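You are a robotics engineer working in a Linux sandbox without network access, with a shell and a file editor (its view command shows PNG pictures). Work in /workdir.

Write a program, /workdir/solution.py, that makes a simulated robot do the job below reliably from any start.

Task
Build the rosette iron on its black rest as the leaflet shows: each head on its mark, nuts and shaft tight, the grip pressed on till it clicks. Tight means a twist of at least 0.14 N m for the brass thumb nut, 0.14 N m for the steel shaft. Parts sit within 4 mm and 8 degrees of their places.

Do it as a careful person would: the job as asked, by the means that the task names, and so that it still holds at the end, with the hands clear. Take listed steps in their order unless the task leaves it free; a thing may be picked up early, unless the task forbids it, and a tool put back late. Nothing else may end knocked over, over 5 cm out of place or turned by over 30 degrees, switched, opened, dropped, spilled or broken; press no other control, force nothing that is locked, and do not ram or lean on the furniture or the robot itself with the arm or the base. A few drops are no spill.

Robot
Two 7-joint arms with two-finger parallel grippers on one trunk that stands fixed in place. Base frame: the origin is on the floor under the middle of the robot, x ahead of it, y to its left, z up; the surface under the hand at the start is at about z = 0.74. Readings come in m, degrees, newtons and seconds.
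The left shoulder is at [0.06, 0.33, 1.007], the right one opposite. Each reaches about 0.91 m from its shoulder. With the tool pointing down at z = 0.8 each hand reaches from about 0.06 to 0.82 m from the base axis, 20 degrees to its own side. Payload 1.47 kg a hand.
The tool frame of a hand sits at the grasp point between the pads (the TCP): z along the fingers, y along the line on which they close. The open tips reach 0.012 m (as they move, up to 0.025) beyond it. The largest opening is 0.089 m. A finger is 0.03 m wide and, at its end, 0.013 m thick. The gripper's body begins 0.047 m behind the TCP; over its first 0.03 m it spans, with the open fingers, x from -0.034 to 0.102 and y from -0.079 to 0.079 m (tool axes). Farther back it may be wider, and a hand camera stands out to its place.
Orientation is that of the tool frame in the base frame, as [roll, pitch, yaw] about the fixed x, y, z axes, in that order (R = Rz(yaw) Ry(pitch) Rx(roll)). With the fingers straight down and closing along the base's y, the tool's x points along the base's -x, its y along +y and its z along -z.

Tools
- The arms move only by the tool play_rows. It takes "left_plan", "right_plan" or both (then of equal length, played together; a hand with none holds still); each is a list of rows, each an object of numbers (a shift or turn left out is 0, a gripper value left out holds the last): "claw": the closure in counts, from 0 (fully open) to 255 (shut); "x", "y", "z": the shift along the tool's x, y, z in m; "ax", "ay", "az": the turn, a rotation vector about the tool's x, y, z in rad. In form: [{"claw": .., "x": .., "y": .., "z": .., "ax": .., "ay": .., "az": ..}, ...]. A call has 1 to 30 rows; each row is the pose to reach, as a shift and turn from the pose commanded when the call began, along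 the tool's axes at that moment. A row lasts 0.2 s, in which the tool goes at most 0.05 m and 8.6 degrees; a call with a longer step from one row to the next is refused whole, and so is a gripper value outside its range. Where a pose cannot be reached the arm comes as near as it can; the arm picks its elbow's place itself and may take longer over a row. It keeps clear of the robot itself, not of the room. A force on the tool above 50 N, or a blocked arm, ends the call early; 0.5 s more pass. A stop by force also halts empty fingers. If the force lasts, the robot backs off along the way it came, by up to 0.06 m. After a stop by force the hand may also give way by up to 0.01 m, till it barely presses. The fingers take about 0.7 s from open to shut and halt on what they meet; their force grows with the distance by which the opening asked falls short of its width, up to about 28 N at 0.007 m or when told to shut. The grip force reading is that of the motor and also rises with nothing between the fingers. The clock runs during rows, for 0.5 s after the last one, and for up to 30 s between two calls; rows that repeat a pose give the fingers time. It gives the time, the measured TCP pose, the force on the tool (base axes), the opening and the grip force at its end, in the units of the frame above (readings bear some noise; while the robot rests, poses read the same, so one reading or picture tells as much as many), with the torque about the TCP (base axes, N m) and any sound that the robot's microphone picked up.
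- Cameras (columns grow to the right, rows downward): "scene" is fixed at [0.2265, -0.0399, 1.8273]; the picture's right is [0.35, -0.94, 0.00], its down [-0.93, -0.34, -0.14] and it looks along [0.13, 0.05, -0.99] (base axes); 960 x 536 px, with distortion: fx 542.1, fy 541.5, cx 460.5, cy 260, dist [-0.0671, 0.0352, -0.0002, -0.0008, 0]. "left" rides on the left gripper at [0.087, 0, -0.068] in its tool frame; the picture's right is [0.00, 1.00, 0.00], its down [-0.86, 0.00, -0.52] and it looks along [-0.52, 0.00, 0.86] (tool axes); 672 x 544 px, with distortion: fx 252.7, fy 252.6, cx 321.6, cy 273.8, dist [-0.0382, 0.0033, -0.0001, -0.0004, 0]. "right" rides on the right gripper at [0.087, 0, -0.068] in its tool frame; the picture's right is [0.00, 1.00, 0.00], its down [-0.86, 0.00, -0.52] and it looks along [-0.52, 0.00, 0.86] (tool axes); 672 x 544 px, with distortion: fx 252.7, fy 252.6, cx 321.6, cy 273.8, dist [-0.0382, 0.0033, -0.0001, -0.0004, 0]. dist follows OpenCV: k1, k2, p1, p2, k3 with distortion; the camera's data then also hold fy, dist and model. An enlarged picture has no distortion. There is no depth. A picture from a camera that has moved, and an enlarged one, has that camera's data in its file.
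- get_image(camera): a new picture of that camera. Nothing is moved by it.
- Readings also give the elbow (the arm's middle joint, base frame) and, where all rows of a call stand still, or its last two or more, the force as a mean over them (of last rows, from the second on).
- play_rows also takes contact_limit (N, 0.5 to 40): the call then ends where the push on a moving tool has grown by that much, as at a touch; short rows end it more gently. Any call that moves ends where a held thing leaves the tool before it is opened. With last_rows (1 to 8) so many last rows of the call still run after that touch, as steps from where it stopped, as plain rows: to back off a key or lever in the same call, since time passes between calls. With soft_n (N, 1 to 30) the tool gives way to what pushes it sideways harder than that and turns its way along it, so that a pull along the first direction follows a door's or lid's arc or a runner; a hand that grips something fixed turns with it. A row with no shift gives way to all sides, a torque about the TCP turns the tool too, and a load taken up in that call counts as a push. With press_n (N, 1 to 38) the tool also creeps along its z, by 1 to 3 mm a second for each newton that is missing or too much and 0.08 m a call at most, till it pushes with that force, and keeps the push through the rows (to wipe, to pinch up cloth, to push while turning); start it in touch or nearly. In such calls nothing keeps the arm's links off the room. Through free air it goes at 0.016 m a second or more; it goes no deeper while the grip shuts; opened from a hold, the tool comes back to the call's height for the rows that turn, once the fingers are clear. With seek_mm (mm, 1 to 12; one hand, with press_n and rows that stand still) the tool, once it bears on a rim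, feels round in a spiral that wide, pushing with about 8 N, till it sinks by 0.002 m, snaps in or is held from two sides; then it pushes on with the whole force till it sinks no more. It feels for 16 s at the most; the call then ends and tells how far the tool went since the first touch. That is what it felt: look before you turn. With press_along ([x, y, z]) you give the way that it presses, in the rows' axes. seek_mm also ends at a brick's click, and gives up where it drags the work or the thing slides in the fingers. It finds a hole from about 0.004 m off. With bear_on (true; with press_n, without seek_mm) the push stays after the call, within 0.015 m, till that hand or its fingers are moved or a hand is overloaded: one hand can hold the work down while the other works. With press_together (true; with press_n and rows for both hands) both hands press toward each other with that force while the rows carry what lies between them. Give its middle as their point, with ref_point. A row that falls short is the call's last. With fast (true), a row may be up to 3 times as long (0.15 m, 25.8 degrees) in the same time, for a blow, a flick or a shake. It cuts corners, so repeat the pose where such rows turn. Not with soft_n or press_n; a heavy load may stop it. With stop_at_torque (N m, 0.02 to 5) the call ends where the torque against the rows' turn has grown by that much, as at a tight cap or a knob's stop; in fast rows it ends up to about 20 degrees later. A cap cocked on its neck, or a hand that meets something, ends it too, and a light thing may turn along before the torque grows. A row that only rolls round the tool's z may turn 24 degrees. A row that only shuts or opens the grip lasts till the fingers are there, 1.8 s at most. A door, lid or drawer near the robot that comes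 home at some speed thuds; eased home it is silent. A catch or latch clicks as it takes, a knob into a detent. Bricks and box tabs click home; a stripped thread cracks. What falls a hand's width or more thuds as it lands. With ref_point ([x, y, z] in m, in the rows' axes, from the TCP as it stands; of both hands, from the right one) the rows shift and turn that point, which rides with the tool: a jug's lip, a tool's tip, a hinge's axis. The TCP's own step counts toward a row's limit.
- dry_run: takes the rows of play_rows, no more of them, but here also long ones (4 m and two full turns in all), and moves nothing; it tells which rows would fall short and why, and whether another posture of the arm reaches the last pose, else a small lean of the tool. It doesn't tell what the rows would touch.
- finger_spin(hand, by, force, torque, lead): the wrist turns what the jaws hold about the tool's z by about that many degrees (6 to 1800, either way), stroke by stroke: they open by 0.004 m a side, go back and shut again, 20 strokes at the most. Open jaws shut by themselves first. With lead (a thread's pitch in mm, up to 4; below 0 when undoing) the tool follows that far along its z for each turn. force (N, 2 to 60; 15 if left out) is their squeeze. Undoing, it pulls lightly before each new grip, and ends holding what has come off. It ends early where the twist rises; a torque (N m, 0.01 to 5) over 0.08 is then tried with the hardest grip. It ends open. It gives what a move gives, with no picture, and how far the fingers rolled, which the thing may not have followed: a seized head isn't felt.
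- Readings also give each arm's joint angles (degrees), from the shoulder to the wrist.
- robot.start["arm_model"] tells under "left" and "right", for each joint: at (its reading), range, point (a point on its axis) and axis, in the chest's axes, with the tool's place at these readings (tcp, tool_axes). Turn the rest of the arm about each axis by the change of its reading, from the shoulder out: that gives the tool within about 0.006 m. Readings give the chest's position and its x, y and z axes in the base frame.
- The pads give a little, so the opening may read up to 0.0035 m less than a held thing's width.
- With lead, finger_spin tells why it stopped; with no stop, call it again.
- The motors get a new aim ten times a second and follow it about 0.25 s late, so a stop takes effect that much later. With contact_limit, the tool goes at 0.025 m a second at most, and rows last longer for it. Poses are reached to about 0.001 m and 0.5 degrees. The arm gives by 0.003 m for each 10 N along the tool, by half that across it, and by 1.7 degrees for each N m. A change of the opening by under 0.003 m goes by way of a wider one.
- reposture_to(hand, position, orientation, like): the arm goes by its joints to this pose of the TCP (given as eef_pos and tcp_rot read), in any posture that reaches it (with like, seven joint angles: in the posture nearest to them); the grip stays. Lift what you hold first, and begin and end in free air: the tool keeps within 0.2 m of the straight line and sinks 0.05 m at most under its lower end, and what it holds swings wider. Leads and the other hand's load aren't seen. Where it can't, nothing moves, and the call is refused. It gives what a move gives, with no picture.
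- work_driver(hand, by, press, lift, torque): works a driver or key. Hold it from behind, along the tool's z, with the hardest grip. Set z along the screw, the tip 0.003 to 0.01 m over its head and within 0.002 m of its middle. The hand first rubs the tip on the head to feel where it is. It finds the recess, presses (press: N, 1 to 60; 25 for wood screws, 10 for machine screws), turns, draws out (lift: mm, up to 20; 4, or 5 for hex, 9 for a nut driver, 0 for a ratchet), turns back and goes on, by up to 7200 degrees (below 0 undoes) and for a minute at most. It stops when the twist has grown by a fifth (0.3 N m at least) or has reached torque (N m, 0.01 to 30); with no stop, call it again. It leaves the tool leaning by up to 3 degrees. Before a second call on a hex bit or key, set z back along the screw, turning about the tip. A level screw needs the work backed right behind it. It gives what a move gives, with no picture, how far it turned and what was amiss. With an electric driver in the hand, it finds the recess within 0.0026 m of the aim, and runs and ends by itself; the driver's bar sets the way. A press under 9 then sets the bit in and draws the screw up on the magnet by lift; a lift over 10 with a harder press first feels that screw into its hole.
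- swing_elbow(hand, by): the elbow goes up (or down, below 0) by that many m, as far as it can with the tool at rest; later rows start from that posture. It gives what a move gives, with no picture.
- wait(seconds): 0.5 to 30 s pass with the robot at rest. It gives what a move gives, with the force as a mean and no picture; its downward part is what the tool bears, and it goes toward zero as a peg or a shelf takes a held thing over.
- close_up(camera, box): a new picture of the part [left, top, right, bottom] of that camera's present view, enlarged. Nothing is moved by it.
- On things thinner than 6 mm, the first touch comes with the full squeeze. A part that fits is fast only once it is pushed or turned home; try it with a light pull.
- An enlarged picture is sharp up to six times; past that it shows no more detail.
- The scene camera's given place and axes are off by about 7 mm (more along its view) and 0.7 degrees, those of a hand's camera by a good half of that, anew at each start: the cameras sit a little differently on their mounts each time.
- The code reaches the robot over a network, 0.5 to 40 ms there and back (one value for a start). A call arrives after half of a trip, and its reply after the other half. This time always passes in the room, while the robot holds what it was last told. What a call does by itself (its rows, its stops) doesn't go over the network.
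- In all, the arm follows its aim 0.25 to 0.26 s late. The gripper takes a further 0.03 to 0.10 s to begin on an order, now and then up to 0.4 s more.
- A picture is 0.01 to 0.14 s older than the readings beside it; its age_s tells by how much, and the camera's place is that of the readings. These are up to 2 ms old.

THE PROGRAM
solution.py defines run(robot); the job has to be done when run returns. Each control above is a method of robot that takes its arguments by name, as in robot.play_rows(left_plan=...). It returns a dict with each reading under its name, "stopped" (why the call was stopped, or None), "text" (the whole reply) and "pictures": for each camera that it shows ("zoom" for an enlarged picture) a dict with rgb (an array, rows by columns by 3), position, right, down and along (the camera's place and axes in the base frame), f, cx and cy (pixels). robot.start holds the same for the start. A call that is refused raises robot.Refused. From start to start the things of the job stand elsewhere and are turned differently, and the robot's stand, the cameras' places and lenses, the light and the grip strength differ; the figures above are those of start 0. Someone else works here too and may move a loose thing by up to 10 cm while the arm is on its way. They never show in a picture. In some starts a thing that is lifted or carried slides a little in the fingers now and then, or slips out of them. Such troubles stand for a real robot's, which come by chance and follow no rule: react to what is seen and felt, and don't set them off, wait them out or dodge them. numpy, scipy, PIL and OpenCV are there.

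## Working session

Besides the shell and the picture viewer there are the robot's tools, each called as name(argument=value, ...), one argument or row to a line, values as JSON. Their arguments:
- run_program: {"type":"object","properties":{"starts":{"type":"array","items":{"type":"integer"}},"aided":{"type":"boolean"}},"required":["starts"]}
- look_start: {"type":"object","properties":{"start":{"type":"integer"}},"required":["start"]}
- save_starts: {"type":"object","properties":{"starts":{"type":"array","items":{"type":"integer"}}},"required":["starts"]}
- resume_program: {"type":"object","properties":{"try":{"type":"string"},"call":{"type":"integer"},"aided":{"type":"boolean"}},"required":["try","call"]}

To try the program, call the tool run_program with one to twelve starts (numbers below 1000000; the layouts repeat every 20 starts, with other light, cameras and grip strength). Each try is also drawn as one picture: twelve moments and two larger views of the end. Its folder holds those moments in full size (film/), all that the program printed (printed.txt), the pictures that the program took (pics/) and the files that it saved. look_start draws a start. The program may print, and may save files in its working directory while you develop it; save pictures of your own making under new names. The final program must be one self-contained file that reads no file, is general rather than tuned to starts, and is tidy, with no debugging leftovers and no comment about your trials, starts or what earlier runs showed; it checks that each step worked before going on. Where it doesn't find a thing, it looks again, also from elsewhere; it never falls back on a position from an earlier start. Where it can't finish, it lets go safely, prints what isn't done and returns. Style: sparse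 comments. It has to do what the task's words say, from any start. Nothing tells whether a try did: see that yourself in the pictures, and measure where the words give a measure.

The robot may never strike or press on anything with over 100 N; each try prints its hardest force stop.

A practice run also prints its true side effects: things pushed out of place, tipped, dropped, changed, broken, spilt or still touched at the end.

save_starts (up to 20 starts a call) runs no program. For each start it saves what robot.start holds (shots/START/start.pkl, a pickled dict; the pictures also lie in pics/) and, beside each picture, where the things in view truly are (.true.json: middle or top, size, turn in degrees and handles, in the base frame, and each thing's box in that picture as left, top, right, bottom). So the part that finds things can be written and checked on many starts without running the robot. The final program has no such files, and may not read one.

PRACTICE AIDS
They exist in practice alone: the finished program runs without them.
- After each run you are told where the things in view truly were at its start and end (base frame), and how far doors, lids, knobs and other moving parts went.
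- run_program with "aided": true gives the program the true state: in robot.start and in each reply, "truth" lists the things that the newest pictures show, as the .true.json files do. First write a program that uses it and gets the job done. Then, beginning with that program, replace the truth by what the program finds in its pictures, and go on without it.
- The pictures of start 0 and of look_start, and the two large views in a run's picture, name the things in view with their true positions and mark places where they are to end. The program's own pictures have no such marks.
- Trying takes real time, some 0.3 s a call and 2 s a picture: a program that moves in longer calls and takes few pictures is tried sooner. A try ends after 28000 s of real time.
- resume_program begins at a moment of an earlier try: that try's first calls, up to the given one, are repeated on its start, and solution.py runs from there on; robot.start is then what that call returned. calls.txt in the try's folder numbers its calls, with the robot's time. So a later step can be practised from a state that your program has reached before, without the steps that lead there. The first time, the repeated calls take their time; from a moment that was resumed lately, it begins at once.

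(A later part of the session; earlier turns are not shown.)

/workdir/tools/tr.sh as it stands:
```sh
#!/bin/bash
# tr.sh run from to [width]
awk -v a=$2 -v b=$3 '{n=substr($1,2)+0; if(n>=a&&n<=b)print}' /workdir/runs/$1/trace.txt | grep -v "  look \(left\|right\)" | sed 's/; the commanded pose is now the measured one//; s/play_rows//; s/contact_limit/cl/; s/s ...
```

```bash
cd /workdir; cat tools/ev.sh; for s in 72 64; do echo == $s; tools/ev.sh 026_start$s 100 800 190 | grep -v "LOST\|hold \|locate\|MAKEROOM"; done
```

```text
#!/bin/bash
# ev.sh run from to : events only
/workdir/tools/tr.sh $1 $2 $3 400 | grep -v "^\[[0-9 ]*\] [lr] " | grep -v " prior \| stock \|insert at" | cut -c1-${4:-170}
== 72
[103 168] inserted wheel 0.0
[107 172] released wheel [489.3 50.1 748.9] yaw -0.1 tilt 0.4 lean 0
[108 172] sits True wheel [-0.6 -0. -0.1] yaw -0.1 tilt 0.1 ERR [ 0.9 -0.6 -0.2] tyaw 0.1 ttilt 0
[108 172] DONE wheel cpu 31
[108 172] STEP place star
[116 184] measure star [583.2 384.8 745.4] yaw 6.4 tilt 0.0 score 0.62 ERR [ 3.2 -2.2 0.4] tyaw -0.4 ttilt 0
[119 190] picked left star [-0.2 -0.2 45.6] yaw -0.1 tilt 179.8 lean 0
[126 203] inserted star 3.4
[141 222] inserted star 1.1
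[143 224] released star [409.3 130.6 750. ] yaw 0.1 tilt 0.1 lean 1
[144 224] sits True star [0.3 0.2 0.6] yaw -0.6 tilt 0.3 ERR [ 3. -2.3 0.5] tyaw -0.4 ttilt 0
[144 224] DONE star cpu 35
[144 224] STEP place heart
[150 233] measure heart [365. 477.1 739.9] yaw -139.9 tilt 0.0 score 0.00 ERR [-43. -54.9 -0.1] tyaw -2.1 ttilt 0
[154 238] TROUBLE heart: the heart is not where it was
[154 238] STEP place heart
[160 250] measure heart [404.9 527.8 739.9] yaw -142.4 tilt 0.0 score 0.62 ERR [-3.1 -4.2 -0.1] tyaw 0.4 ttilt 0
[163 257] picked left heart [ 7.5 -0.2 46.4] yaw 89.8 tilt 168.0 lean 12
[172 274] inserted heart 0.4
[176 279] released heart [408.9 48.4 749.3] yaw -0.1 tilt 0.2 lean 12
[177 279] sits True heart [-1.1 -0.7 0.1] yaw -0.0 tilt 0.3 ERR [ 5.5 -0.2 -0.1] tyaw 0.0 ttilt 0
[177 279] DONE heart cpu 45
[177 279] STEP place cross
[188 296] measure cross [ 475.1 -155.4 747.3] yaw -0.0 tilt 0.0 score 0.70 ERR [ 0.1 -0.4 -0.7] tyaw 0.0 ttilt 0
[191 301] picked right cross [ 2.1 -0. 30. ] yaw 89.9 tilt 179.8 lean 0
[200 316] inserted cross 19.4
[205 326] inserted cross -0.2
[207 328] released cross [450.2 89. 794.7] yaw -0.2 tilt 0.2 lean 1
[208 328] sits True cross [ 1.2 -0.4 -0. ] yaw -0.4 tilt 0.3 ERR [-0.2 -0.1 -0.1] tyaw -0.4 ttilt 0
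[208 328] DONE cross cpu 48
[214 339] measure nut [568.7 38.4 740.2] yaw 0.1 tilt 0.0 score 0.40 ERR [ 0.7 -0.6 0.2] tyaw -0.0 ttilt 0
[218 351] picked left nut [ 2. -0.2 27.6] yaw 14.8 tilt 180.0 lean 0
[218 351] GOT 0 attempts 1 t 23 calls 10 from [118. -51. -3.]
[225 363] DROP (4, -66)
[234 383] measure nut [439.7 16.7 761.9] yaw -160.5 tilt 100.9 score 0.34 ERR [-0.7 -1.5 0.7] tyaw -0.0 ttilt 72
[244 409] PUSHED True nut [ -5. -71. 12.] 101 [ 0. -48. 0.] lean 0
[249 416] measure nut [600.3 78.6 739.9] yaw -119.8 tilt 0.0 score 0.39 ERR [ 0.3 -0.4 -0.1] tyaw -0.0 ttilt 0
[252 427] picked left nut [-2.1 -0.2 27.4] yaw 44.8 tilt 180.0 lean 0
[252 427] GOT 1 attempts 1 t 64 calls 27 from [150. -11. -3.]
[258 437] DROP (62, 2)
[269 457] measure nut [512.1 91.5 753.1] yaw -19.9 tilt 33.6 score 0.42 ERR [ 0.4 -1.1 0.1] tyaw -0.0 ttilt 34
[278 485] PUSHED True nut [65. 2. 9.] 34 [48. 0. 0.] lean 0
[287 505] measure nut [515.5 91.9 751.1] yaw -40.0 tilt 19.8 score 0.50 ERR [ 0.3 -0.1 -0.2] tyaw -0.0 ttilt 19
[296 533] PUSHED True nut [67. 2. 8.] 20 [48. 0. 0.] lean 0
[304 545] measure nut [ 441. -306.9 739.3] yaw -0.2 tilt 0.0 score 0.41 ERR [-0. -0.9 -0.7] tyaw -0.0 ttilt 0
[309 560] picked right nut [-0.2 -0.5 27.5] yaw 60.0 tilt 179.9 lean 0
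[309 560] GOT 2 attempts 1 t 122 calls 51 from [ -10. -396. -3.]
[315 571] DROP (-47, -1)
[331 600] measure nut [404.8 86.4 752.6] yaw 40.5 tilt 0.0 score 0.59 ERR [ 0.8 -0.6 -0.4] tyaw 0.0 ttilt 0
[340 632] PUSHED True nut [-46. -3. 10.] 0 [-46. -12. 0.] lean 0
[352 657] measure nut [400.8 86.7 752.6] yaw -0.8 tilt 0.0 score 0.42 ERR [-0.2 -0.3 -0.4] tyaw 0.0 ttilt 0
[360 687] PUSHED True nut [-50. -3. 10.] 0 [-48. 0. 0.] lean 40
[368 699] measure nut [ 391.1 -318.7 740. ] yaw 0.4 tilt 0.0 score 0.41 ERR [ 0.1 -0.7 0. ] tyaw -0.0 ttilt 0
[373 715] picked right nut [-1.4 -0.5 25.6] yaw 89.9 tilt 179.9 lean 0
[373 715] GOT 3 attempts 1 t 144 calls 58 from [ -59. -408. -3.]
[380 728] DROP (-3, 60)
[392 761] measure nut [444.7 152.5 751.5] yaw 19.8 tilt 24.6 score 0.40 ERR [-0.1 -0.5 -1.1] tyaw -0.0 ttilt 24
[402 790] PUSHED True nut [-4. 64. 9.] 25 [ 0. 48. 0.] lean 0
[411 813] measure nut [447.7 157.1 750.8] yaw 76.7 tilt 16.2 score 0.47 ERR [ 0.1 0. -0.4] tyaw 0.0 ttilt 16
[417 834] picked right nut [11.9 -0.5 30.1] yaw -70.2 tilt 179.5 lean 16
[417 834] GOT 4 attempts 1 t 106 calls 37 from [-1. 69. 8.]
[424 851] released nut [596. 84.8 739.8] yaw 78.1 tilt 1.1 lean 0
== 64
[103 169] inserted wheel 3.9
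[110 180] inserted wheel -0.0
[114 184] released wheel [489.4 -49.9 748.3] yaw 0.3 tilt 0.1 lean 1
[115 184] sits True wheel [0.1 0.8 0.3] yaw 0.2 tilt 0.1 ERR [ 0.1 0.8 -0.4] tyaw -0.2 ttilt 0
[115 184] DONE wheel cpu 33
[115 184] STEP place star
[122 195] measure star [624.9 194.2 739.2] yaw 31.6 tilt 0.0 score 0.59 ERR [ 0.9 -1.8 -0.8] tyaw 0.4 ttilt 0
[126 202] picked left star [ 1.2 1.1 46.2] yaw -44.9 tilt 179.6 lean 0
[132 214] inserted star 0.5
[136 219] released star [408.1 30.7 748.8] yaw -0.3 tilt 0.1 lean 0
[137 219] sits True star [-0.9 1.1 0.5] yaw -0.4 tilt 0.2 ERR [-0.9 -1.9 -0.2] tyaw 0.4 ttilt 0
[137 219] DONE star cpu 37
[137 219] STEP place heart
[145 230] measure heart [605.4 68.7 739.4] yaw 8.8 tilt 0.0 score 0.58 ERR [ 5.4 1.7 -0.6] tyaw 0.2 ttilt 0
[148 236] picked left heart [-1.1 1.2 47.1] yaw -30.0 tilt 180.0 lean 0
[154 248] inserted heart 0.3
[156 250] released heart [411.5 -50.1 748.6] yaw 0.3 tilt 0.2 lean 0
[157 250] sits True heart [2.2 0.4 0.4] yaw 0.3 tilt 0.0 ERR [ 5.2 0.4 -0.3] tyaw -0.3 ttilt 0
[157 250] DONE heart cpu 41
[157 250] STEP place cross
[164 262] measure cross [ 508.5 -289.6 748.2] yaw 86.4 tilt 0.0 score 0.67 ERR [0.5 0.4 0.2] tyaw 0.6 ttilt 0
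[167 267] picked right cross [-1.2 -0. 31.7] yaw -89.9 tilt 179.9 lean 0
[176 282] inserted cross 20.4
[181 292] inserted cross 0.1
[183 294] released cross [451.4 -9.4 795. ] yaw 90.2 tilt 0.3 lean 1
[184 294] sits True cross [-0.4 -1.1 0.6] yaw 0.1 tilt 0.1 ERR [0.9 0. 0.5] tyaw -0.4 ttilt 0
[184 294] DONE cross cpu 45
[195 312] measure nut [ 337.7 -111.5 738. ] yaw 0.2 tilt 0.0 score 0.00 ERR [ -7.3 -60.5 -2. ] tyaw 0.0 ttilt 0
[199 320] TROUBLE nut: the nut is not where it was
[207 332] measure nut [345. -50. 739.] yaw 19.8 tilt 0.0 score 0.39 ERR [-0. 1. -1.] tyaw -0.0 ttilt 0
[214 349] picked left nut [-3.3 1.2 25.3] yaw 165.0 tilt 179.9 lean 0
[214 349] GOT 0 attempts 2 t 55 calls 30 from [-105. -41. -2.]
[219 361] DROP (0, -46)
[232 382] measure nut [447. -55.8 752.5] yaw 40.6 tilt 0.0 score 0.63 ERR [ 0. 1.2 -0.5] tyaw -0.0 ttilt 0
[242 412] PUSHED True nut [ -3. -47. 10.] 0 [-12. -46. 0.] lean 0
[254 442] measure nut [449.7 -64.2 752.9] yaw 0.2 tilt 0.0 score 0.56 ERR [ 0.7 0.8 -0.1] tyaw 0.0 ttilt 0
[265 471] PUSHED True nut [ -0. -55. 11.] 0 [ 0. -48. 0.] lean 40
[273 484] measure nut [ 677.6 -272.8 740.2] yaw 0.2 tilt 0.0 score 0.55 ERR [0.6 0.2 0.2] tyaw 0.0 ttilt 0
[276 494] picked right nut [ 0.6 0.4 27.2] yaw 14.8 tilt 179.8 lean 0
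[276 494] GOT 1 attempts 1 t 133 calls 57 from [ 228. -264. -2.]
[282 507] DROP (-66, 0)
[297 540] measure nut [382. -8.9 748.2] yaw 40.3 tilt 0.0 score 0.32 ERR [-2. 1.1 -2.8] tyaw 0.0 ttilt 20
[303 560] picked left nut [12.7 1.2 30.9] yaw -29.8 tilt 180.0 lean 0
[303 560] GOT 2 attempts 1 t 54 calls 21 from [-68. 0. 7.]
[310 574] DROP (68, 4)
[323 591] measure nut [557.9 -19.9 737.4] yaw -0.0 tilt 0.0 score 0.38 ERR [-0.1 1.1 -2.6] tyaw -0.0 ttilt 180
[326 602] picked left nut [-2. 1.2 26.5] yaw -0.2 tilt 180.0 lean 0
[326 602] GOT 3 attempts 1 t 28 calls 16 from [108. -11. -2.]
[332 612] DROP (8, -66)
[343 627] measure nut [ 484.3 -109. 749.1] yaw -120.1 tilt 89.7 score 0.26 ERR [ 0.3 1.3 -0.8] tyaw -0.0 ttilt 90
[346 637] picked left nut [-14. 1.2 22.5] yaw 123.9 tilt 89.8 lean 0
[355 655] released nut [604.7 -70.4 743.8] yaw -96.6 tilt 32.9 lean 58
[356 656] TROUBLE nut: the left arm did not get through: stop 2 : the arm was blocked (forearm on something outside)
[373 687] measure nut [ 637.5 -355. 756.3] yaw -0.0 tilt 137.7 score 0.45 ERR [1.4 0.9 1.9] tyaw 0.0 ttilt 46
[376 699] TROUBLE nut: the fingers met something beside the nut
[381 706] measure nut [ 425.6 -407.4 739.6] yaw -0.1 tilt 0.0 score 0.39 ERR [-0.4 -0.4 -0.4] tyaw -0.0 ttilt 0
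[384 717] picked right nut [ 0.5 0.4 30.7] yaw -74.9 tilt 179.9 lean 0
[384 717] GOT 4 attempts 3 t 105 calls 52 from [ -24. -398. -2.]
[389 730] released nut [ 701.9 -385. 739.7] yaw 9.9 tilt 0.4 lean 0
```

```bash
cd /workdir; cat src/d_arm.py src/e_bench.py
```

```text
# ---------------------------------------------------------------- the arms

GIVE = 0.3 * MM  # along the tool, for each newton

# a point on a screw in the base frame and in the tool's, the screw's axis in the tool's, the opening between strokes,
# and the wrist's range
Stance = namedtuple('Stance', 'centre pivot axis opening low high')


def split_turn(R):
    """A tool's orientation as its yaw and its lean away from straight down (a level rotation vector)."""
    axis = np.cross(-UP, R[:, 2])
    lean = unit(axis) * np.arctan2(np.linalg.norm(axis), -R[2, 2])
    return Pose([0, 0, 0], turn(-lean) @ R).yaw, lean


def join_turn(yaw, lean):
    return turn(lean) @ pointing_down(UP, yaw).R


def as_row(step):
    return dict(zip(('x', 'y', 'z', 'ax', 'ay', 'az'), step.tolist()))


def claw_for(gap):
    return int(np.clip(round((1 - gap / 0.0888) * 255), 0, 255))


class Arm:
    def __init__(self, robot, hand):
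        self.robot, self.hand, self.side = robot, hand, 1 if hand == 'left' else -1
        self.reply = robot.start
        self.model = robot.start['arm_model'][hand]
        self.chest = Pose(robot.start['chest position'], np.array(robot.start['chest axes']).T)
        self.shoulder = self.chest.out(self.model['point'][0])
        self.lens = robot.start['pictures'][hand]
        self.camera = self.pose.inverse() * camera_pose(self.lens)
        self.mount, self.gain = np.zeros(6), wood_balance(self.lens['rgb'])
        self.aim, self.samples = self.pose, 1
        self.wall, self.jaws = np.inf, np.zeros(3)
        self.load = self.rest = self.home = None
        self.source, self.clicked, self.balked = None, False, False

    def reading(self, name):
        return self.reply[f'{self.hand}_{name}']

    @property
    def pose(self):
        return Pose(self.reading('eef_pos'), Rotation.from_euler('xyz', self.reading('tcp_rot'), degrees=True).as_matrix())

    @property
    def parked(self):
        return np.linalg.norm(self.aim.p - self.home.p) < 0.01

    @property
    def gap(self):
        return self.reading('finger_gap')

    def bearing(self, p):
        return np.arctan2(p[1] - self.shoulder[1], p[0] - self.shoulder[0]) / DEG

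    def twist(self, pose):
        """How far the wrist is wound from its middle at this pose."""
        return wrap(split_turn(pose.R)[0] - self.bearing(pose.p))

    def forward(self, angles):
        """The tool's pose, and each joint's axis and place."""
        pose, axes, points = self.chest, [], []
        turns = turn(unit(np.array(self.model['axis'])) * (np.subtract(angles, self.model['at']) * DEG)[:, None])
        for axis, point, R in zip(self.model['axis'], self.model['point'], turns):
            axes.append(pose.R @ axis)
            points.append(pose.out(point))
            pose = pose * Pose(point - R @ point, R)
        return pose * Pose(self.model['tcp'], np.array(self.model['tool_axes']).T), np.array(axes), np.array(points)

    def solve(self, angles, goal, free=1):
        """The nearest joint angles that reach goal, or None."""
        for _ in range(25):
            pose, axes, points = self.forward(angles)
            error = np.r_[goal.p - pose.p, turn_of(goal.R @ pose.R.T)]
            if np.linalg.norm(error) < 2 * MM:
                return angles
            slopes = np.c_[np.cross(axes, pose.p - points), axes].T * free
            step = slopes.T @ np.linalg.solve(slopes @ slopes.T + 1e-4 * np.eye(6), error) / DEG
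            angles = angles + step / max(1, np.abs(step).max() / 20)
        return None

    def strain(self, angles, margin):
        """Above 0 where a joint is near its end, the elbow or wrist nearly straight, or the elbow near the wall."""
        if angles is None:
            return np.inf
        low, high = np.array(self.model['range'], float).T
        low[3:6], high[4] = (22, -115, 6), 115
        _, axes, points = self.forward(angles)
        elbow = points[3, 1] + 0.125 * abs(axes[3, 1])
        return max((low - angles).max(), (angles - high).max(), (elbow - self.wall + 0.02) / (3 * MM)) + margin

    def posture(self, goal):
        """Easy joint angles that reach goal, or None."""
        for swing in (0, 25, -25, 50, -50):
            angles = np.array([-self.side * self.bearing(goal.p), 15, swing, 100, 0, 65, self.side * self.twist(goal)])
            angles = self.solve(angles, goal, [1, 1, 0, 1, 1, 1, 1])
            if self.strain(angles, 5) < 0:
                return angles
        return None

    def follows(self, poses):
        """Whether the arm gets along these poses from its present posture."""
        angles = np.array(self.reading('joint angles'))
        allowed = max(self.strain(angles, 2) + 0.5, 0)
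        for pose in poses:
            angles = self.solve(angles, pose)
            if self.strain(angles, 2) > allowed:
                return False
        return self.strain(angles, 3) < 0 and abs(angles[2]) < 75

    def spare_reach(self, tool):
        """How much farther the arm could stretch at this pose."""
        along = tool.R[:, 2]
        outward = unit(np.cross(np.cross(tool.p - self.shoulder, UP), along))
        return 0.642 - np.linalg.norm(tool.p - 0.247 * along - 0.076 * outward - self.shoulder)

    def call(self, name, **arguments):
        try:
            self.reply = getattr(self.robot, name)(**arguments)
        except self.robot.Refused as refusal:
            raise self.balk(f'was refused a move: {refusal}') from refusal
        stopped = self.reply['stopped']
        self.clicked |= 'snap' in self.reply['text']
        if self.load and (self.gap < 3 * MM or 'left the tool' in (stopped or '')):
            self.take_aim_from_readings()
            raise Trouble(f'the {self.load.kind} slipped')
        return stopped

    def play(self, rows, **options):
        return self.call('play_rows', **{f'{self.hand}_plan': rows}, **options)

    def take_aim_from_readings(self):
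        self.aim, self.samples = self.pose, 1

    def balk(self, why):
        self.take_aim_from_readings()
        self.balked = True
        return Trouble(f'the {self.hand} arm {why}')

    def refine_aim(self):
        self.samples = min(self.samples + 1, 6)
        off = self.aim.inverse() * self.pose
        self.aim = self.aim * Pose(off.p / self.samples, turn(turn_of(off.R) / self.samples))

    def row(self, pose):
        step = self.aim.inverse() * pose
        return as_row(np.r_[step.p, turn_of(step.R)])

    def path(self, goals, step=0.04):
        """Poses from the present aim by way of the goals, turning the way that the wrist can."""
        poses = []
        for a, b in zip([self.aim, *goals], goals):
            (_, lean_a), (_, lean_b) = split_turn(a.R), split_turn(b.R)
            yaw_a, yaw_b = (self.bearing(pose.p) + self.twist(pose) for pose in (a, b))

            def at(s):
                return Pose(a.p + s * (b.p - a.p), join_turn(yaw_a + s * (yaw_b - yaw_a), lean_a + s * (lean_b - lean_a)))

            swing = max(np.linalg.norm(turn_of(at(s + 0.01).R @ at(s).R.T)) for s in np.linspace(0, 1, 5)) * 100 / DEG
            count = int(np.ceil(max(np.linalg.norm(b.p - a.p) / step, swing / 8.2, 1e-6)))
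            poses += [at(s) for s in np.arange(1, count + 1) / count]
        return poses

    @property
    def lag(self):
        return np.linalg.norm(self.pose.p - self.aim.p)

    def move(self, *goals, step=0.04, gap=None, settle=2):
        """Through free air, by way of the goals."""
        poses = self.path(goals, step) + [goals[-1]] * settle
        for part in np.array_split(poses, -(-len(poses) // 21)):
            rows = [self.row(pose) for pose in part]
            if gap is not None:
                rows[0]['claw'] = claw_for(gap)
            stopped = self.play(rows)
            self.aim = part[-1]
            if stopped or self.lag > 0.025:
                raise self.balk(f'did not get through: {stopped or "it fell short"}')
        if self.lag > (2 if settle else 6) * MM:
            self.play([self.row(self.aim)] * 3)
        if settle and self.lag > 2.5 * MM:
            self.take_aim_from_readings()
            self.move(goals[-1], goals[-1], goals[-1], step=step, settle=0)
        if self.lag > 6 * MM:
            raise self.balk('fell short')
        if settle:
            self.refine_aim()

    def reposture(self, goal):
        angles = self.posture(goal)
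        if angles is None:
            raise self.balk(f'cannot reach {goal.p.round(2)}')
        stopped = self.call('reposture_to', hand=self.hand, position=goal.p.tolist(), like=angles.tolist(),
                            orientation=Rotation.from_matrix(goal.R).as_euler('xyz', degrees=True).tolist())
        self.aim, self.samples = goal, 6
        if stopped:
            raise self.balk(f'was stopped: {stopped}')

    def touch(self, goal, limit, step):
        """Straight toward goal till something is felt; tells whether it was."""
        start, poses = self.aim, self.path([goal], step)
        for part in np.array_split(poses, -(-len(poses) // 30)):
            stopped = self.play([self.row(pose) for pose in part], contact_limit=limit)
            self.aim = part[-1]
            if stopped:
                way = unit(goal.p - start.p)
                self.aim = Pose(start.p + way * ((self.pose.p - start.p) @ way), self.aim.R)
                if self.lag > 2 * MM:
                    self.take_aim_from_readings()
                return True
        return False

    def roll(self, stance, gap, degrees, step, push=0.0, sink=0.0, **options):
        """Centres, sets the fingers, bears down by push and turns clockwise, sinking on the way."""
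        count = int(np.ceil(abs(degrees) / step))
        shift = self.aim.into(stance.centre) - stance.pivot
        steps = [np.r_[shift, 0, 0, 0]] * 2
        steps += [np.r_[shift + stance.axis * (push + sink * share), stance.axis * degrees * DEG * share]
                  for share in np.arange(push == 0, count + 1) / count]
        rows = [as_row(step) for step in steps]
        rows[1]['claw'] = claw_for(gap)
        stopped = self.play(rows, ref_point=stance.pivot.tolist(), **options)
        self.aim = self.aim * Pose(stance.pivot + steps[-1][:3], turn(steps[-1][3:])) * Pose(-stance.pivot)
        if stopped:
            self.take_aim_from_readings()
        return stopped

    def drive(self, stance, degrees, step, push=0.0, pitch=0.0, limit=None):
        """One stroke on a screwed part, from open to open; tells whether the twist reached limit."""
        twist = self.twist(self.aim)
        start = np.clip(twist, stance.low + max(degrees, 0), stance.high + min(degrees, 0))
        if abs(start - twist) > 1 and self.roll(stance, stance.opening, twist - start, 24 if stance.axis[2] == 1 else 8):
            raise Trouble('the open hand was stopped at the screw')
        self.refine_aim()
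        options = {'stop_at_torque': limit} if limit else {}
        stopped = self.roll(stance, 0, degrees, step, GIVE * push, pitch * degrees / 360, **options)
        relief = stance.axis * (0 if stopped else -GIVE * push)
        self.play([as_row(relief), as_row(relief) | {'claw': claw_for(stance.opening)}])
        self.aim = self.aim * Pose(relief)
        if stopped and 'torque' not in stopped:
            raise Trouble(f'the turning hand was stopped: {stopped}')
        return bool(stopped)

    def grip(self, gap=0.0):
        self.play([{'claw': claw_for(gap)}])

    def look(self, points):
        """An enlarged picture that takes in these points."""
        local = (self.pose * self.camera).into(points)
        ray = local[:, :2] / np.maximum(local[:, 2:], 0.02)
        square = np.minimum((ray ** 2).sum(1, keepdims=True), 3)
        ray = ray * (1 + self.lens['dist'][0] * square + self.lens['dist'][1] * square ** 2)
        size = np.array(self.lens['rgb'].shape[1::-1])
        pixels = np.clip(ray * self.lens['f'] + [self.lens['cx'], self.lens['cy']], 0, size)
        half = size / 2 * np.clip(((np.ptp(pixels, axis=0) + 16) / size).max(), 1 / 6, 1)
        middle = np.clip((pixels.min(0) + pixels.max(0)) / 2, half, size - half)
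        box = np.round(np.r_[middle - half, middle + half]).astype(int).tolist()
        picture = self.robot.close_up(camera=self.hand, box=box)['pictures']['zoom']
        return View(picture, self.mount, self.gain, camera_pose(picture) * self.camera.inverse(), self.gap)


# ---------------------------------------------------------------- what stands on the bench

class Thing:
    def __init__(self, kind, pose, score=1.0):
        self.kind, self.pose, self.score, self.shape = kind, pose, score, SHAPES[kind]
        self.failures, self.hemmed_in = [], False

    @property
    def middle(self):
        return self.pose.out([0, 0, self.shape.height / 2])

    @property
    def lowest(self):
        return self.pose.out(self.shape.cloud)[:, 2].min()

    @property
    def opening(self):
        part = PARTS[self.kind]
        return (part.width + 7 if self.hemmed_in else part.opening) * MM

    def bounds(self, margin):
        cloud = self.pose.out(self.shape.cloud[::7])
        return np.vstack([cloud + margin * way for way in np.vstack([np.eye(3)[:2], -np.eye(3)[:2]])])

    def covers(self, place, margin):
        return distances(self.pose.out(self.shape.cloud[::3]), [place]).min() < margin


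def hand_hull(gap, shut):
    """Points on the underside of the closing fingers, the body, camera and wrist, in the tool's axes."""
    tip, inner, outer = finger_tip(shut) / MM, shut / 2 / MM, gap / 2 / MM
    boxes = [(-15, 15, inner, outer + 9, tip), (-15, 15, inner, outer + 16, tip - 14),
             (-20, 20, inner, outer + 28, tip - 36), (-20, 20, inner, min(outer + 42, 82), tip - 48),
             (-38, 40, 0, 82, -45), (40, 114, 0, 30, -50)]
    points = [np.c_[circle(r)[::2], np.full(37, z)] for r, z in ((70, -130), (110, -200), (110, -260))]
    for x0, x1, y0, y1, z in boxes:
        x, y = np.meshgrid(*(np.linspace(a, b, int((b - a) / 4) + 2) for a, b in ((x0, x1), (y0, y1))))
        points += [np.c_[x.ravel(), side * y.ravel(), np.full(x.size, z)] for side in (-1, 1)]
    return np.vstack(points) * MM


CLASH = 330
BODY = np.array([point for point in hand_hull(0.02, 0.02) if point[2] < -0.04])


class Bench:
    def __init__(self, rest):
        self.rest = rest
        self.low, self.high = rest.p[:2] + [-0.24, -0.55], rest.p[:2] + [0.42, 0.55]
        self.grid = Grid(self.low - 0.15, self.high + 0.15, 2 * MM)
        self.ground = {name: np.zeros(self.grid.shape, np.uint8) for name in ('wood', 'green', 'blue', 'paper')}
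        self.fixed = np.full(self.grid.shape, BENCH, np.float32)
        self.loose, self.built = [], {}
        self.shunned, self.doubted, self.overturned, self.bad_grasps = [], [], [], []

    def doubt(self, thing):
        self.loose.remove(thing)
        self.doubted.append(thing)

    def lacks(self, kind):
        return sum(thing.kind == kind for thing in self.loose + list(self.built.values())) < PARTS[kind].count

    def note_ground(self, search):
        cells = search.grid.cell(self.grid.points(0)).astype(np.float32)
        for name, mask in self.ground.items():
            seen = search.paper if name == 'paper' else (search.tone(name, 0) > 0.5) & search.open
            mask |= cv2.remap(seen.astype(np.uint8), cells[..., 0], cells[..., 1], cv2.INTER_NEAREST)
        green, blue = tidy(self.ground['green'], 5, 9), tidy(self.ground['blue'], 3, 25)
        raised = 5.5 * green + 33.0 * self.peg(green) + 9.0 * blue + 66.0 * cv2.erode(blue, disc(13))
        self.fixed = (BENCH + np.maximum(raised * MM, self.leaflet())).astype(np.float32)

    def peg(self, green):
        """Where the peg stands, near the far left corner of the drying board."""
        for _, area, outline in blobs(green, self.grid):
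            if area > 48000:
                corners = cv2.boxPoints(cv2.minAreaRect(np.float32(outline)))
                k = corners.sum(1).argmax()
                place = corners[k] + 0.04 * unit(corners[[k - 1, k - 3]] - corners[k]).sum(0)
                return np.linalg.norm(self.grid.points(0)[..., :2] - place, axis=2) < 4.5 * MM
        return 0

    def leaflet(self):
        """Heights of the leaflet, which leans back from a straight foot behind the rest."""
        places = self.grid.points(0)[..., :2]
        paper = (self.ground['paper'] > 0) & (places[..., 0] > self.rest.p[0] + 0.1)
        paper &= np.abs(places[..., 1] - self.rest.p[1]) < 0.42
        rows = np.nonzero(paper.any(1))[0]
        if len(rows) < 40:
            return 0
        front = self.grid.place(np.c_[paper[rows].argmax(1), rows])
        best = (0, None, None)
        for angle in np.arange(-30, 30.1, 0.5):
            depth = front @ polar(1, angle * DEG)
            near = np.abs(depth[::5, None] - depth) < 3 * MM
            inliers = near[near.sum(1).argmax()]
            best = max(best, (inliers.sum(), angle, front[inliers]), key=lambda b: b[0])
        back, along = polar(1, best[1] * DEG), polar(1, (best[1] + 90) * DEG)
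        depth, span = places @ back - np.median(best[2] @ back) + 6 * MM, best[2] @ along
        within = (places @ along > span.min() - 8 * MM) & (places @ along < span.max() + 8 * MM)
        return np.clip(2.1 * depth, 0, 0.27) * within

    def on_rest(self, place, margin=0.0):
        return np.abs((place[..., :2] - self.rest.p[:2]) @ self.rest.R[:2, :2]).max(-1) < 0.08 + margin

    def level(self, place):
        """About where the surface is."""
        return BENCH + (12 if self.on_rest(place) else 4) * MM

    def lay(self, kind, pose):
        thing = Thing(kind, pose)
        return pose.raised(self.level(thing.middle) - thing.lowest)

    def heights(self, without=None):
        heights = self.fixed.copy()
        corners = self.rest.out(np.array([[1, 1, 0], [1, -1, 0], [-1, -1, 0], [-1, 1, 0]]) * 0.08)
        cv2.fillConvexPoly(heights, np.int32(np.round(self.grid.cell(corners))), BENCH + 13 * MM)
        for thing in self.loose + list(self.built.values()):
            if thing is not without:
                cloud = thing.pose.out(thing.shape.cloud)
                cells = np.clip(np.round(self.grid.cell(cloud)).astype(int), 0, np.array(self.grid.shape[::-1]) - 1)
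                np.maximum.at(heights, (cells[:, 1], cells[:, 0]), cloud[:, 2])
        return heights

    def crowding(self, hull, without=None):
        """A cost of tool poses: 0 with room all round, over CLASH where the hand would hit something."""
        heights = self.heights(without)
        heights[self.grid.points(0)[..., 1] > self.high[1] - 0.02] = 2
        close = without is not None and without.hemmed_in
        grown = np.dstack([cv2.dilate(heights, disc(cells)) for cells in ((1, 3, 5, 9) if close else (3, 5, 9, 15))])
        hull = hull - np.outer(hull[:, 2] > 0.015, [0, 0, MM * close])
        margin = np.where(hull[:, 2] > 0.015, MM, 4 * MM)

        def cost(tool):
            points = tool.out(hull)
            hits = np.count_nonzero(self.grid.read(grown, points) > (points[:, 2] - margin)[:, None], axis=0)
            return ((hits > 0) + 0.002 * np.minimum(hits, 200)) @ [CLASH, 30, 10, 4]
        return cost

    def headroom(self, poses, load):
        """The TCP height for going along these poses."""
        heights = np.maximum(self.heights(), BENCH + 0.092)
        wide, narrow = (cv2.dilate(heights, np.ones((cells, cells))) for cells in (71, 25))
        needed = []
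        for tool in poses:
            body = tool.out(BODY)
            drop = 0.015 + max(0.025, tool.p[2] - Thing(load.kind, tool * load.pose).lowest) if load else 0.025
            needed += [self.grid.read(wide, tool.p) + drop, (self.grid.read(narrow, body) - body[:, 2]).max() + tool.p[2]]
        return max(needed) + 0.015

    def room(self, taken):
        return cv2.distanceTransform(1 - taken.astype(np.uint8), cv2.DIST_L2, 3) * self.grid.step

    def elbow_room(self, thing):
        """How far each place is from whatever would stop this thing, and from the bench's edge."""
        ground = tidy(self.ground['wood'] | self.ground['green'] | self.on_rest(self.grid.points(0)), 3, 41)
        return self.room((self.heights(thing) > max(thing.lowest, self.level(thing.middle)) + 4 * MM) | (ground == 0))

    def free_spots(self, near, radius, allowed):
        """The nearest level, empty places for a thing of this radius."""
        places = self.grid.points(BENCH)
        room, open_air = (self.room(self.heights() > BENCH + height) for height in (7 * MM, 35 * MM))
        cost = np.linalg.norm(places[..., :2] - near[:2], axis=2)
        cost += 3 * np.maximum(radius + 0.05 - room, 0) + 1.5 * np.maximum(0.17 - open_air, 0)
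        wood, green = tidy(self.ground['wood'], 3, 5), tidy(self.ground['green'], 5, 3)
        size = disc(2 * (radius + 0.015) / self.grid.step)
        level = cv2.erode(wood & (1 - green), size) | cv2.erode(green, size)
        inside = ((places[..., :2] > self.low + [0.18, 0.08]) & (places[..., :2] < self.high - 0.08)).all(2)
        cost = np.where((level > 0) & (room > radius + 0.015) & inside, cost + 0.15 * green, np.inf)
        places[..., 2] += 8 * MM * green
        spots = np.zeros((0, 3))
        for k in np.argsort(cost, axis=None)[:np.isfinite(cost).sum():5]:
            place = places.reshape(-1, 3)[k]
            if distances(np.vstack([spots, *self.shunned[-4:]]), [place]).min(initial=1) > 0.06 and allowed(place):
                spots = np.vstack([spots, place])
                if len(spots) == 16:
                    break
        return spots
```

```bash
cd /workdir; cat src/g_hands.py
```

```text
# ---------------------------------------------------------------- handling parts

def grasp(kind, yaw, lean=0):
    """The tool's pose in the frame of the part that it is to hold."""
    part = PARTS[kind]
    return pointing_down(UP * part.pinch * MM, yaw, lean) * Pose(UP * (part.depth * MM - finger_tip(part.width * MM)))


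def levelled(pose):
    """The nearest pose that is upright or upside down."""
    way = UP * np.sign(pose.R[2, 2])
    return Pose(pose.p, turn(np.cross(pose.R[:, 2], way)) @ pose.R)


def askew(hold):
    return 180 - hold.tilt


def releases(kind, hold):
    """(cost, tool pose) of letting a part go over the origin at each lean: upright if it can be, else as it lies best."""
    part, shape = PARTS[kind], SHAPES[kind]
    hull, cloud = hand_hull(part.width * MM + 0.012, part.width * MM), hold.out(shape.cloud[::3])
    margin = np.where(hull[:, 2] > 0.015, 1.5 * MM, 6 * MM)
    square = np.arctan2(hold.R[0, 2], -hold.R[2, 2]) / DEG
    options = []
    for lean in wrap(square + np.arange(0, 360, 4)):
        if abs(lean) < 72:
            tool = pointing_down([0, 0, 0], 0, lean)
            foot, held = (cloud @ tool.R[2]).min(), tool * hold
            drop, tilt = max(foot - (hull @ tool.R[2] - margin).min(), 0), held.tilt
            if tilt < part.stands:
                cost = tilt / 3
            elif tilt < part.overturns:
                cost = 75 + max(tilt - part.lies, (part.lies - tilt) * shape.height / 0.05) / 2
            else:
                cost = 160 + (180 - tilt) / 4
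            tool.p -= [*held.out([0, 0, shape.height / 2])[:2], foot - drop]
            options.append((cost + (drop / MM) ** 2 / 8 * (1 + 4 * (part.stands < 10)) + lean ** 2 / 500, tool))
    return options


@cache
def righting(kind, lean):
    """The cost of the best release after a grasp at this lean."""
    return min(cost for cost, _ in releases(kind, grasp(kind, 0, lean).inverse()))


class Handler(Cell):
    def fetch(self, kind, seat):
        """Takes a part of this kind so that it can be brought to the seat; stands it up or nearer first."""
        for _ in range(7):
            arm, thing = min(product(self.arms, self.candidates(kind)), key=lambda pair: self.effort(*pair, seat))
            self.take_turn(arm)
            self.examine(arm, thing, seat)
            try:
                self.pick(arm, thing, seat)
            except NoRoom:
                self.make_room(arm, thing, seat)
                continue
            if askew(arm.load.pose) < 28 and self.spare(arm, seat.p) > 0:
                with suppress(NoRoom):
                    self.placing(arm, seat)
                    return arm
            self.bench.shunned.append(thing.middle)
            self.set_down(arm, seat)
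        raise Trouble(f'the {kind} could not be taken upright')

    def spare(self, arm, place):
        """The arm's reach to spare over a place, less a safe distance from the other hand."""
        reach = arm.spare_reach(pointing_down([*place[:2], place[2] + 0.12], 0))
        return min(reach - 0.015, self.leeway(arm, place) - 0.27)

    def effort(self, arm, thing, seat):
        here, there = self.spare(arm, thing.pose.p), self.spare(arm, seat.p)
        return (2 * (here < 0) - 20 * min(here, 0) + (there < 0) - 3 * min(here, there, 0.08) + 0.1 * arm.parked
                + thing.pose.tilt / 100 + 1.5 * thing.failures.count(arm.hand) - 0.5 * min(thing.score, 1.5)
                - 5 * self.bench.on_rest(thing.middle) * (len(thing.failures) < 2))

    def plan_grasp(self, arm, thing, seat, slack=0.0):
        """The grasp with room for the fingers that is most nearly square to the part; in a tight place, a narrow one."""
        kind, part, pose = thing.kind, PARTS[thing.kind], thing.pose.raised(slack)
        hull = hand_hull(thing.opening, part.width * MM)
        tips = hull[hull[:, 2] > 0.015]
        zs = np.arange(part.pinch - 12, part.pinch + 12, 0.5) * MM
        band = np.outer(zs[np.interp(zs, *thing.shape.profile.T, left=0, right=0) > (part.width / 2 - 0.4) * MM], UP)
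        floor, reach = thing.lowest + slack + MM, finger_tip(part.width * MM) - (1.5 if thing.hemmed_in else 2.5) * MM
        tips_crowding = self.bench.crowding(tips, thing)

        def make(option):
            square, offset = option
            hand = Pose(square.out(offset), square.R)
            tool, (x, _, z) = pose * hand, hand.into(band).T
            covered = np.count_nonzero((np.abs(x) < 14 * MM) & (z < reach))
            if covered > 6 and tool.out(tips)[:, 2].min() > floor and tips_crowding(tool) < CLASH:
                cloud = hand.into(thing.shape.cloud)
                if not any(inside_hand(cloud, gap).any() for gap in ((part.width + 3) * MM, thing.opening)):
                    return tool if arm.spare_reach(self.short_of(tool, thing)) > 0.008 else None
            return None

        try:
            return self.choose(arm, self.grasps(arm, thing, seat), hull, thing, make)
        except NoRoom:
            if thing.hemmed_in:
                raise
        thing.hemmed_in = True
        return self.plan_grasp(arm, thing, seat, slack)

    def grasps(self, arm, thing, seat):
        """(cost, (grasp, offset from it)) of the ways to take a part as it lies."""
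        kind, pose = thing.kind, thing.pose
        yaws = np.arange(0, 360, 90 if kind == 'cross' else 15)
        if kind != 'cross' and abs(pose.tilt - 90) < 74:
            uphill = np.arctan2(pose.R[2, 1], pose.R[2, 0]) / DEG
            yaws = uphill + (yaws if kind == 'nut' and abs(pose.tilt - 90) > 50 else np.array([0, 180]))
        tried = [tool.R[:, 1] for tool in self.bench.bad_grasps if thing.covers(tool.p, 0.02)]
        offsets = list(product((0, -4, 4, -7, 7, -10, 10, -12, 12), (0, 0.2, 0.4, 0.6, 0.8)))
        for yaw, lean in product(yaws, range(-180, 180, 6)):
            square = grasp(kind, yaw, lean)
            tool = pose * square
            if tool.tilt > 117:
                cost = righting(kind, lean) + min(abs(lean), 30) / 3 + 8 * (lean != 0) + (180 - tool.tilt) ** 2 / 300
                cost += 40 * (abs(tool.R[2, 1]) + sum((tool.R[:, 1] @ way) ** 2 for way in tried))
                if thing.shape.period == 360 and pose.tilt < 30:
                    cost += 40 * (abs(arm.twist(seat * grasp(kind, yaw))) > 140)
                dear = 1.8 if tool.tilt > 160 else 0.8
                for shift, lift in offsets:
                    yield cost + dear * abs(shift) + 12 * lift, (square, (shift * MM, 0, -lift * PARTS[kind].depth * MM))

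    def short_of(self, tool, thing):
        """The pose from which the fingers go in."""
        top = max(thing.pose.out(thing.shape.cloud)[:, 2].max() + 0.01, BENCH + 0.05)
        lowest = tool.out([[-0.015, 0, 0.025], [0.015, 0, 0.025], [0.114, 0, -0.05]])[:, 2].min()
        return tool * Pose([0, 0, (top - lowest) / tool.R[2, 2]])

    def examine(self, arm, thing, seat):
        """Measures a loose part in a picture from above and one from where the fingers would go in."""
        part, yaw = PARTS[thing.kind], split_turn(arm.aim.R)[0]
        thing.failures.append(arm.hand)
        with suppress(NoRoom):
            yaw = split_turn(self.plan_grasp(arm, thing, seat, 0.005).R)[0]
        wide = self.look_over(arm, thing.middle, 0.27, yaw)
        self.take_stock(wide)
        if thing in self.bench.loose:
            try:
                above = self.short_of(self.plan_grasp(arm, thing, seat, 0.005), thing)
                self.travel(arm, above, gap=thing.opening)
            except NoRoom:
                self.look_over(arm, thing.middle, 0.22, yaw + 120)
            pose, score = self.measure([wide, arm.look(thing.bounds(0.012))], thing)
            if score > (0.65 if self.bench.on_rest(thing.middle, 0.02) else 0.85) * part.least:
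                floor = POCKETS if thing.kind == 'nut' and self.bench.on_rest(pose.p) else BENCH
                thing.pose = pose.raised(max(floor - Thing(thing.kind, pose).lowest, 0))
                return
            self.bench.doubt(thing)
        self.look_for(arm, thing.kind, [thing.middle])
        raise Trouble(f'the {thing.kind} is not where it was')

    def measure(self, views, thing):
        """Fits a loose part to two views; a nut or the guard may lie any way up."""
        kind, shape = thing.kind, thing.shape
        shifts = lattice(np.eye(3), 7.5, 7.5, 7.5, step=1.5 * MM)
        if self.bench.on_rest(thing.middle):
            shifts = np.vstack([shifts + far * unit(views[0].eye.p - thing.middle) for far in np.arange(0, 0.07, 0.012)])
        guesses = [[thing.pose]]
        if kind in ('nut', 'guard'):
            tilts = (PARTS[kind].lies, *PARTS[kind].falls) if kind == 'nut' else ()
            groups = [[R] for R in shape.attitudes((0, 180), 360)] + [shape.attitudes([t], 20) for t in tilts if t < 180]
            guesses += [[Pose(thing.middle, R) * Pose(-UP * shape.height / 2) for R in group] for group in groups]
        elif thing.pose.tilt > 30:
            hinge = unit(np.cross(UP, thing.pose.R[:, 2]))
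            lying = turn(hinge * (PARTS[kind].lies - thing.pose.tilt) * DEG) @ thing.pose.R
            guesses.append([Pose(thing.middle, lying) * Pose(-UP * shape.height / 2)])
        found = []
        for poses in guesses:
            starts = poses[:1] + scan(views, shape, poses, shifts, 2 if len(poses) == 1 else 4, 0.7)
            pose, score = best_fit(views, shape, starts, (4, 4, 4, 8, 8, 8), keep=2)
            slant = 90 - abs(pose.tilt - 90)
            if slant >= (10 if kind == 'nut' else 2):
                found.append((pose, score))
            if slant < 10:
                found.append(fit(views, shape, levelled(pose), (2, 2, 2, 0.01, 0.01, 3), blurs=(0.7, 0.5, 0.35, 0.22)))
        expected = 180 * any(thing.covers(place, 0.01) for place in self.bench.overturned)
        bias = 0.04 if kind == 'nut' else 0.015
        return max(found, key=lambda pair: pair[1] + bias * (abs(pair[0].tilt - expected) < 1))

    def pick(self, arm, thing, seat):
        part = PARTS[thing.kind]
        tool = self.plan_grasp(arm, thing, seat)
        above = self.short_of(tool, thing)
        if not self.go_near(arm, above, thing.opening):
            if fit([arm.look(thing.bounds(0.012))], thing.shape, thing.pose, (1, 1, 1, 2, 2, 2))[1] < 0.6 * part.least:
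                raise Trouble(f'the {thing.kind} has moved')
        if arm.touch(tool, 4, 4 * MM):
            if np.linalg.norm(arm.pose.p - tool.p) > 2 * MM:
                self.bench.bad_grasps.append(tool)
                arm.move(above, step=0.02)
                raise Trouble(f'the fingers met something beside the {thing.kind}')
            arm.move(arm.aim.raised(1.5 * MM), settle=0)
        arm.grip()
        if abs(arm.gap - part.width * MM) > 3.5 * MM:
            self.bench.bad_grasps.append(tool)
            arm.grip(thing.opening)
            arm.move(above, step=0.02)
            self.bench.doubt(thing)
            self.look_for(arm, thing.kind, [thing.middle])
            raise Trouble(f'the fingers missed the {thing.kind}')
        hold = arm.pose.inverse() * thing.pose
        pinch = hold.out(UP * part.pinch * MM)
        R = turn(np.cross(hold.R[:, 2], unit(hold.R[:, 2] * [1, 0, 1]))) @ hold.R
        self.bench.loose = [other for other in self.bench.loose
                            if other is not thing and (other.kind != thing.kind or part.count > 1)]
        arm.load = Thing(thing.kind, Pose([pinch[0], arm.jaws[1], pinch[2]], R) * Pose(-UP * part.pinch * MM))
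        arm.source = thing.middle

    def make_room(self, arm, thing, seat):
        """Pushes a part out of a tight place, or else takes its nearest neighbour away."""
        neighbours = [other for other in self.bench.loose if other is not thing and other.covers(thing.middle, 0.1)]
        if len(thing.failures) % 4 or not neighbours:
            with suppress(NoRoom):
                return self.push(arm, thing, *self.plan_push(arm, thing))
        if not neighbours:
            raise NoRoom(f'the {arm.hand} hand cannot get at the {thing.kind}')
        other = min(neighbours, key=lambda other: np.hypot(*(other.middle - thing.middle)[:2]) - other.shape.height / 2)
        self.examine(arm, other, seat)
        self.pick(arm, other, seat)
        self.bench.shunned += [other.middle, thing.middle]
        self.set_down(arm, seat)

    def plan_push(self, arm, thing, length=0.045):
        """Where the shut fingers start, just behind the part or else on top of it, and where they end."""
        hull, cloud = hand_hull(0, 0), thing.pose.out(thing.shape.cloud[::3])
        room, crowding = self.bench.elbow_room(thing), self.bench.crowding(hull, thing)
        top, options, ends = cloud[:, 2].max() - thing.lowest + 2 * MM, [], {}
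        rises = [rise for rise in (2 * MM, 7 * MM, 15 * MM) if rise < top - 6 * MM] + [top] * (thing.kind == 'nut')
        for heading in range(0, 360, 15):
            way = np.r_[polar(1, heading * DEG), 0]
            free = [self.bench.grid.read(room, cloud + share * length * way) for share in (0.2, 0.5, 1, 1.3)]
            rubbing = np.mean(np.array(free) == 0)
            if rubbing > 0.04:
                continue
            for swing, lean, rise in product(range(0, 360, 45), (0, 20, 40), rises):
                tool = pointing_down([0, 0, 0], heading + swing, lean)
                hand = tool.out(hull)
                foot = hand[hand[:, 2] < hand[:, 2].min() + 3 * MM]
                tool.p += (thing.middle - foot.mean(0)) * [1, 1, 0] + UP * (thing.lowest + rise - hand[:, 2].min())
                if rise < top:
                    low = tool.out(hull[hand[:, 2] < hand[:, 2].min() + top - rise])
                    tool.p -= way * ((low @ way).max() - (cloud @ way).min() + 3 * MM)
                else:
                    tool.p += way * max(np.ptp(foot @ way) / 2 - 4 * MM, 0)
                cost = 2000 * max(0.05 - np.min(free[2:]), 0) + 2000 * rubbing + rise / MM + lean / 4 + 6 * (swing % 90 > 0)
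                options.append((cost, (tool, way * (length + 3 * MM), rise == top)))

        def make(option):
            tool, shift, on_top = option
            ends[tool] = Pose(tool.p + shift, tool.R), on_top
            passing = [tool.raised(0.02), Pose(tool.p + shift / 2, tool.R), ends[tool][0]]
            return tool if all(crowding(pose) < CLASH and arm.spare_reach(pose) > 0.01 for pose in passing) else None
        start = self.choose(arm, options, hull, thing, make)
        return start, *ends[start]

    def push(self, arm, thing, start, end, on_top):
        self.travel(arm, start.raised(0.06), gap=0.0)
        felt = arm.touch(start.raised(-0.012 * on_top), 3, 4 * MM)
        if felt == on_top or abs(arm.pose.p[2] - start.p[2]) < 2 * MM:
            arm.move(arm.aim.raised(-MM if on_top else MM), settle=0)
            arm.touch(Pose([*end.p[:2], arm.aim.p[2]], end.R), 10, 4 * MM)
        back = 3 * MM * (UP if on_top else unit(start.p - end.p))
        arm.move(Pose(arm.aim.p + back, end.R), Pose(arm.aim.p + back + 0.06 * UP, end.R), step=0.02)
        self.bench.loose.remove(thing)
        self.look_for(arm, thing.kind, [thing.middle + end.p - start.p])
        for other in self.bench.loose:
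            if other.kind == thing.kind and other.covers(thing.middle, 0.06):
                other.failures = thing.failures

    def go_near(self, arm, tool, gap=None):
        """Straight to a pose if it is close by, else by way of free air; tells whether it was close."""
        near = distances([tool.p], [arm.aim.p])[0, 0] < 0.015 and np.linalg.norm(turn_of(tool.R @ arm.aim.R.T)) < 20 * DEG
        if near:
            arm.move(tool, gap=gap)
        else:
            self.travel(arm, tool, gap)
        return near

    def placing(self, arm, seat):
        """The seat, turned by the part's symmetry to suit the wrist."""
        hold, width = arm.load.pose, PARTS[arm.load.kind].width * MM
        clear = seat.raised(4 * MM)
        options = [(0, clear.spun(yaw) * hold.inverse()) for yaw in range(0, 360, arm.load.shape.period or 15)]
        return (self.choose(arm, options, hand_hull(width + 0.012, width)) * hold).raised(-4 * MM)

    def present(self, arm, seat, height, around):
        """Brings the load over its seat and takes a picture of both."""
        self.go_near(arm, (seat * arm.load.pose.inverse()).raised(height))
        held = Thing(arm.load.kind, arm.pose * arm.load.pose)
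        view = arm.look(np.vstack([held.bounds(8 * MM), held.bounds(0) - 0.025 * UP, around]))
        self.check_hold(arm, view)
        return view

    def check_hold(self, arm, view):
        """Finds how the load lies in the fingers; it may have slid and swung about the pads."""
        load, part, axes = arm.load, PARTS[arm.load.kind], view.tool.R
        pose, score = fit([view], load.shape, view.tool * load.pose, (0.8, 0.5, 0.4, 0.5, 0.7, 2), axes)
        pinch = Pose(load.pose.out(UP * part.pinch * MM))
        swung = [view.tool * pinch * Pose([0, 0, 0], turn([0, pitch * DEG, 0])) * pinch.inverse() * load.pose
                 for pitch in range(-24, 25, 4)]
        slide = min(load.shape.height / MM / 2, 18)
        shifts = lattice(axes, 5 + slide * abs(axes[2, 0]), 0, slide + 3) - slide * MM * UP
        slid, slid_score = best_fit([view], load.shape, scan([view], load.shape, swung, shifts, 5), (3, 0.5, 3, 0.5, 4, 2), axes)
        if slid_score > 1.15 * score + 0.02:
            pose, score = slid, slid_score
        load.score = score / part.least
        if load.score < 0.6:
            raise Trouble(f'the {load.kind} does not lie in the fingers as it was taken')
        load.pose = view.tool.inverse() * pose
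        if askew(load.pose) < 10:
            arm.jaws[1] += 0.5 * (load.pose.out(UP * part.pinch * MM)[1] - arm.jaws[1])

    def insert(self, arm, seat, joint, nudges):
        """Lowers the load onto its mate; gives the height over the seat that it got to."""
        hold = arm.load.pose
        for nudge in nudges:
            tool = Pose(seat.p + [*nudge, 0], seat.R) * hold.inverse()
            arm.move(tool.raised(max(arm.aim.p[2] - tool.p[2], joint.entry + 3 * MM)))
            for limit in (3, 4, 5):
                arm.touch(tool.raised(joint.low - 2 * MM), limit, 2 * MM)
                height = (arm.pose * hold).p[2] - seat.p[2]
                if height < joint.high or arm.reading('wrist_force')[2] > 2 and height > joint.entry - 2.5 * MM:
                    break
            if height < joint.high:
                break
            arm.move(tool.raised(max(height, joint.entry) + 3 * MM), step=0.02, settle=0)
        return height

    def release(self, arm):
        """Lets go and rises clear of the part."""
        thing, arm.load = Thing(arm.load.kind, arm.pose * arm.load.pose), None
        arm.grip(PARTS[thing.kind].width * MM + 0.012)
        self.withdraw(arm, thing)
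        return thing

    def withdraw(self, arm, thing):
        away = self.short_of(arm.aim, thing) * Pose([0, 0, -0.012])
        if arm.aim.into(away.p)[2] < 0:
            arm.move(self.lifted(arm, away, 0), step=0.025)

    def plan_set_down(self, arm, seat):
        """The tool's pose for letting the load go at a free place; if not upright, where it can be taken aslant."""
        load, part = arm.load, PARTS[arm.load.kind]
        takers = [other for other in self.arms if self.spare(other, seat.p) > 0]
        hull = hand_hull(part.width * MM + 0.012, part.width * MM)
        crowding = self.bench.crowding(hull)

        def allowed(place):
            far = distances([place], [arm.shoulder])[0, 0] > 0.36
            return far and self.spare(arm, place) > 0.01 and any(self.spare(other, place) > 0.01 for other in takers)

        def make(option):
            spot, swing, tool = option
            tool = upright(spot, arm.bearing(spot) + swing) * tool
            held = tool * load.pose
            again = pointing_down(spot + 0.042 * UP, np.arctan2(held.R[1, 2], held.R[0, 2]) / DEG, -30)
            if held.tilt > part.stands and (abs(arm.twist(again)) > 125 or arm.spare_reach(again) < 0.045
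                                            or crowding(again) > CLASH or arm.posture(again) is None):
                return None
            return tool if arm.spare_reach(tool * Pose([0, 0, -0.07])) > 0.01 else None

        spots = self.bench.free_spots(arm.aim.p, max(load.shape.reach, load.shape.height / 3), allowed)
        options = [(cost + k / 2, (spot, swing, tool)) for (cost, tool), (k, spot), swing
                   in product(releases(load.kind, load.pose), enumerate(spots), range(-150, 151, 30))]
        return self.choose(arm, options, hull, make=make)

    def set_down(self, arm, seat):
        load = arm.load
        for _ in range(3):
            tool, hold = self.plan_set_down(arm, seat), load.pose
            self.travel(arm, tool.raised(0.05))
            with suppress(Trouble):
                self.check_hold(arm, arm.look(Thing(load.kind, arm.pose * hold).bounds(0.02)))
            if np.linalg.norm(turn_of(load.pose.R @ hold.R.T)) < 3 * DEG:
                break
        arm.touch(tool.raised(-0.008), 3, 2 * MM)
        if load.score > 0.6 and Thing(load.kind, arm.pose * load.pose).lowest > self.bench.level(tool.p) + 0.012:
            self.bench.shunned.append(tool.p)
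            load.score = 0
            arm.move(tool.raised(0.05), step=0.02)
            raise Trouble(f'something is in the way of the {load.kind}')
        thing = self.release(arm)
        self.bench.overturned = [thing.middle] * bool(thing.pose.tilt > PARTS[thing.kind].overturns)
        if thing.pose.tilt < 5:
            self.bench.loose.append(Thing(thing.kind, levelled(thing.pose)))
        else:
            self.look_for(arm, thing.kind, [thing.middle])
```

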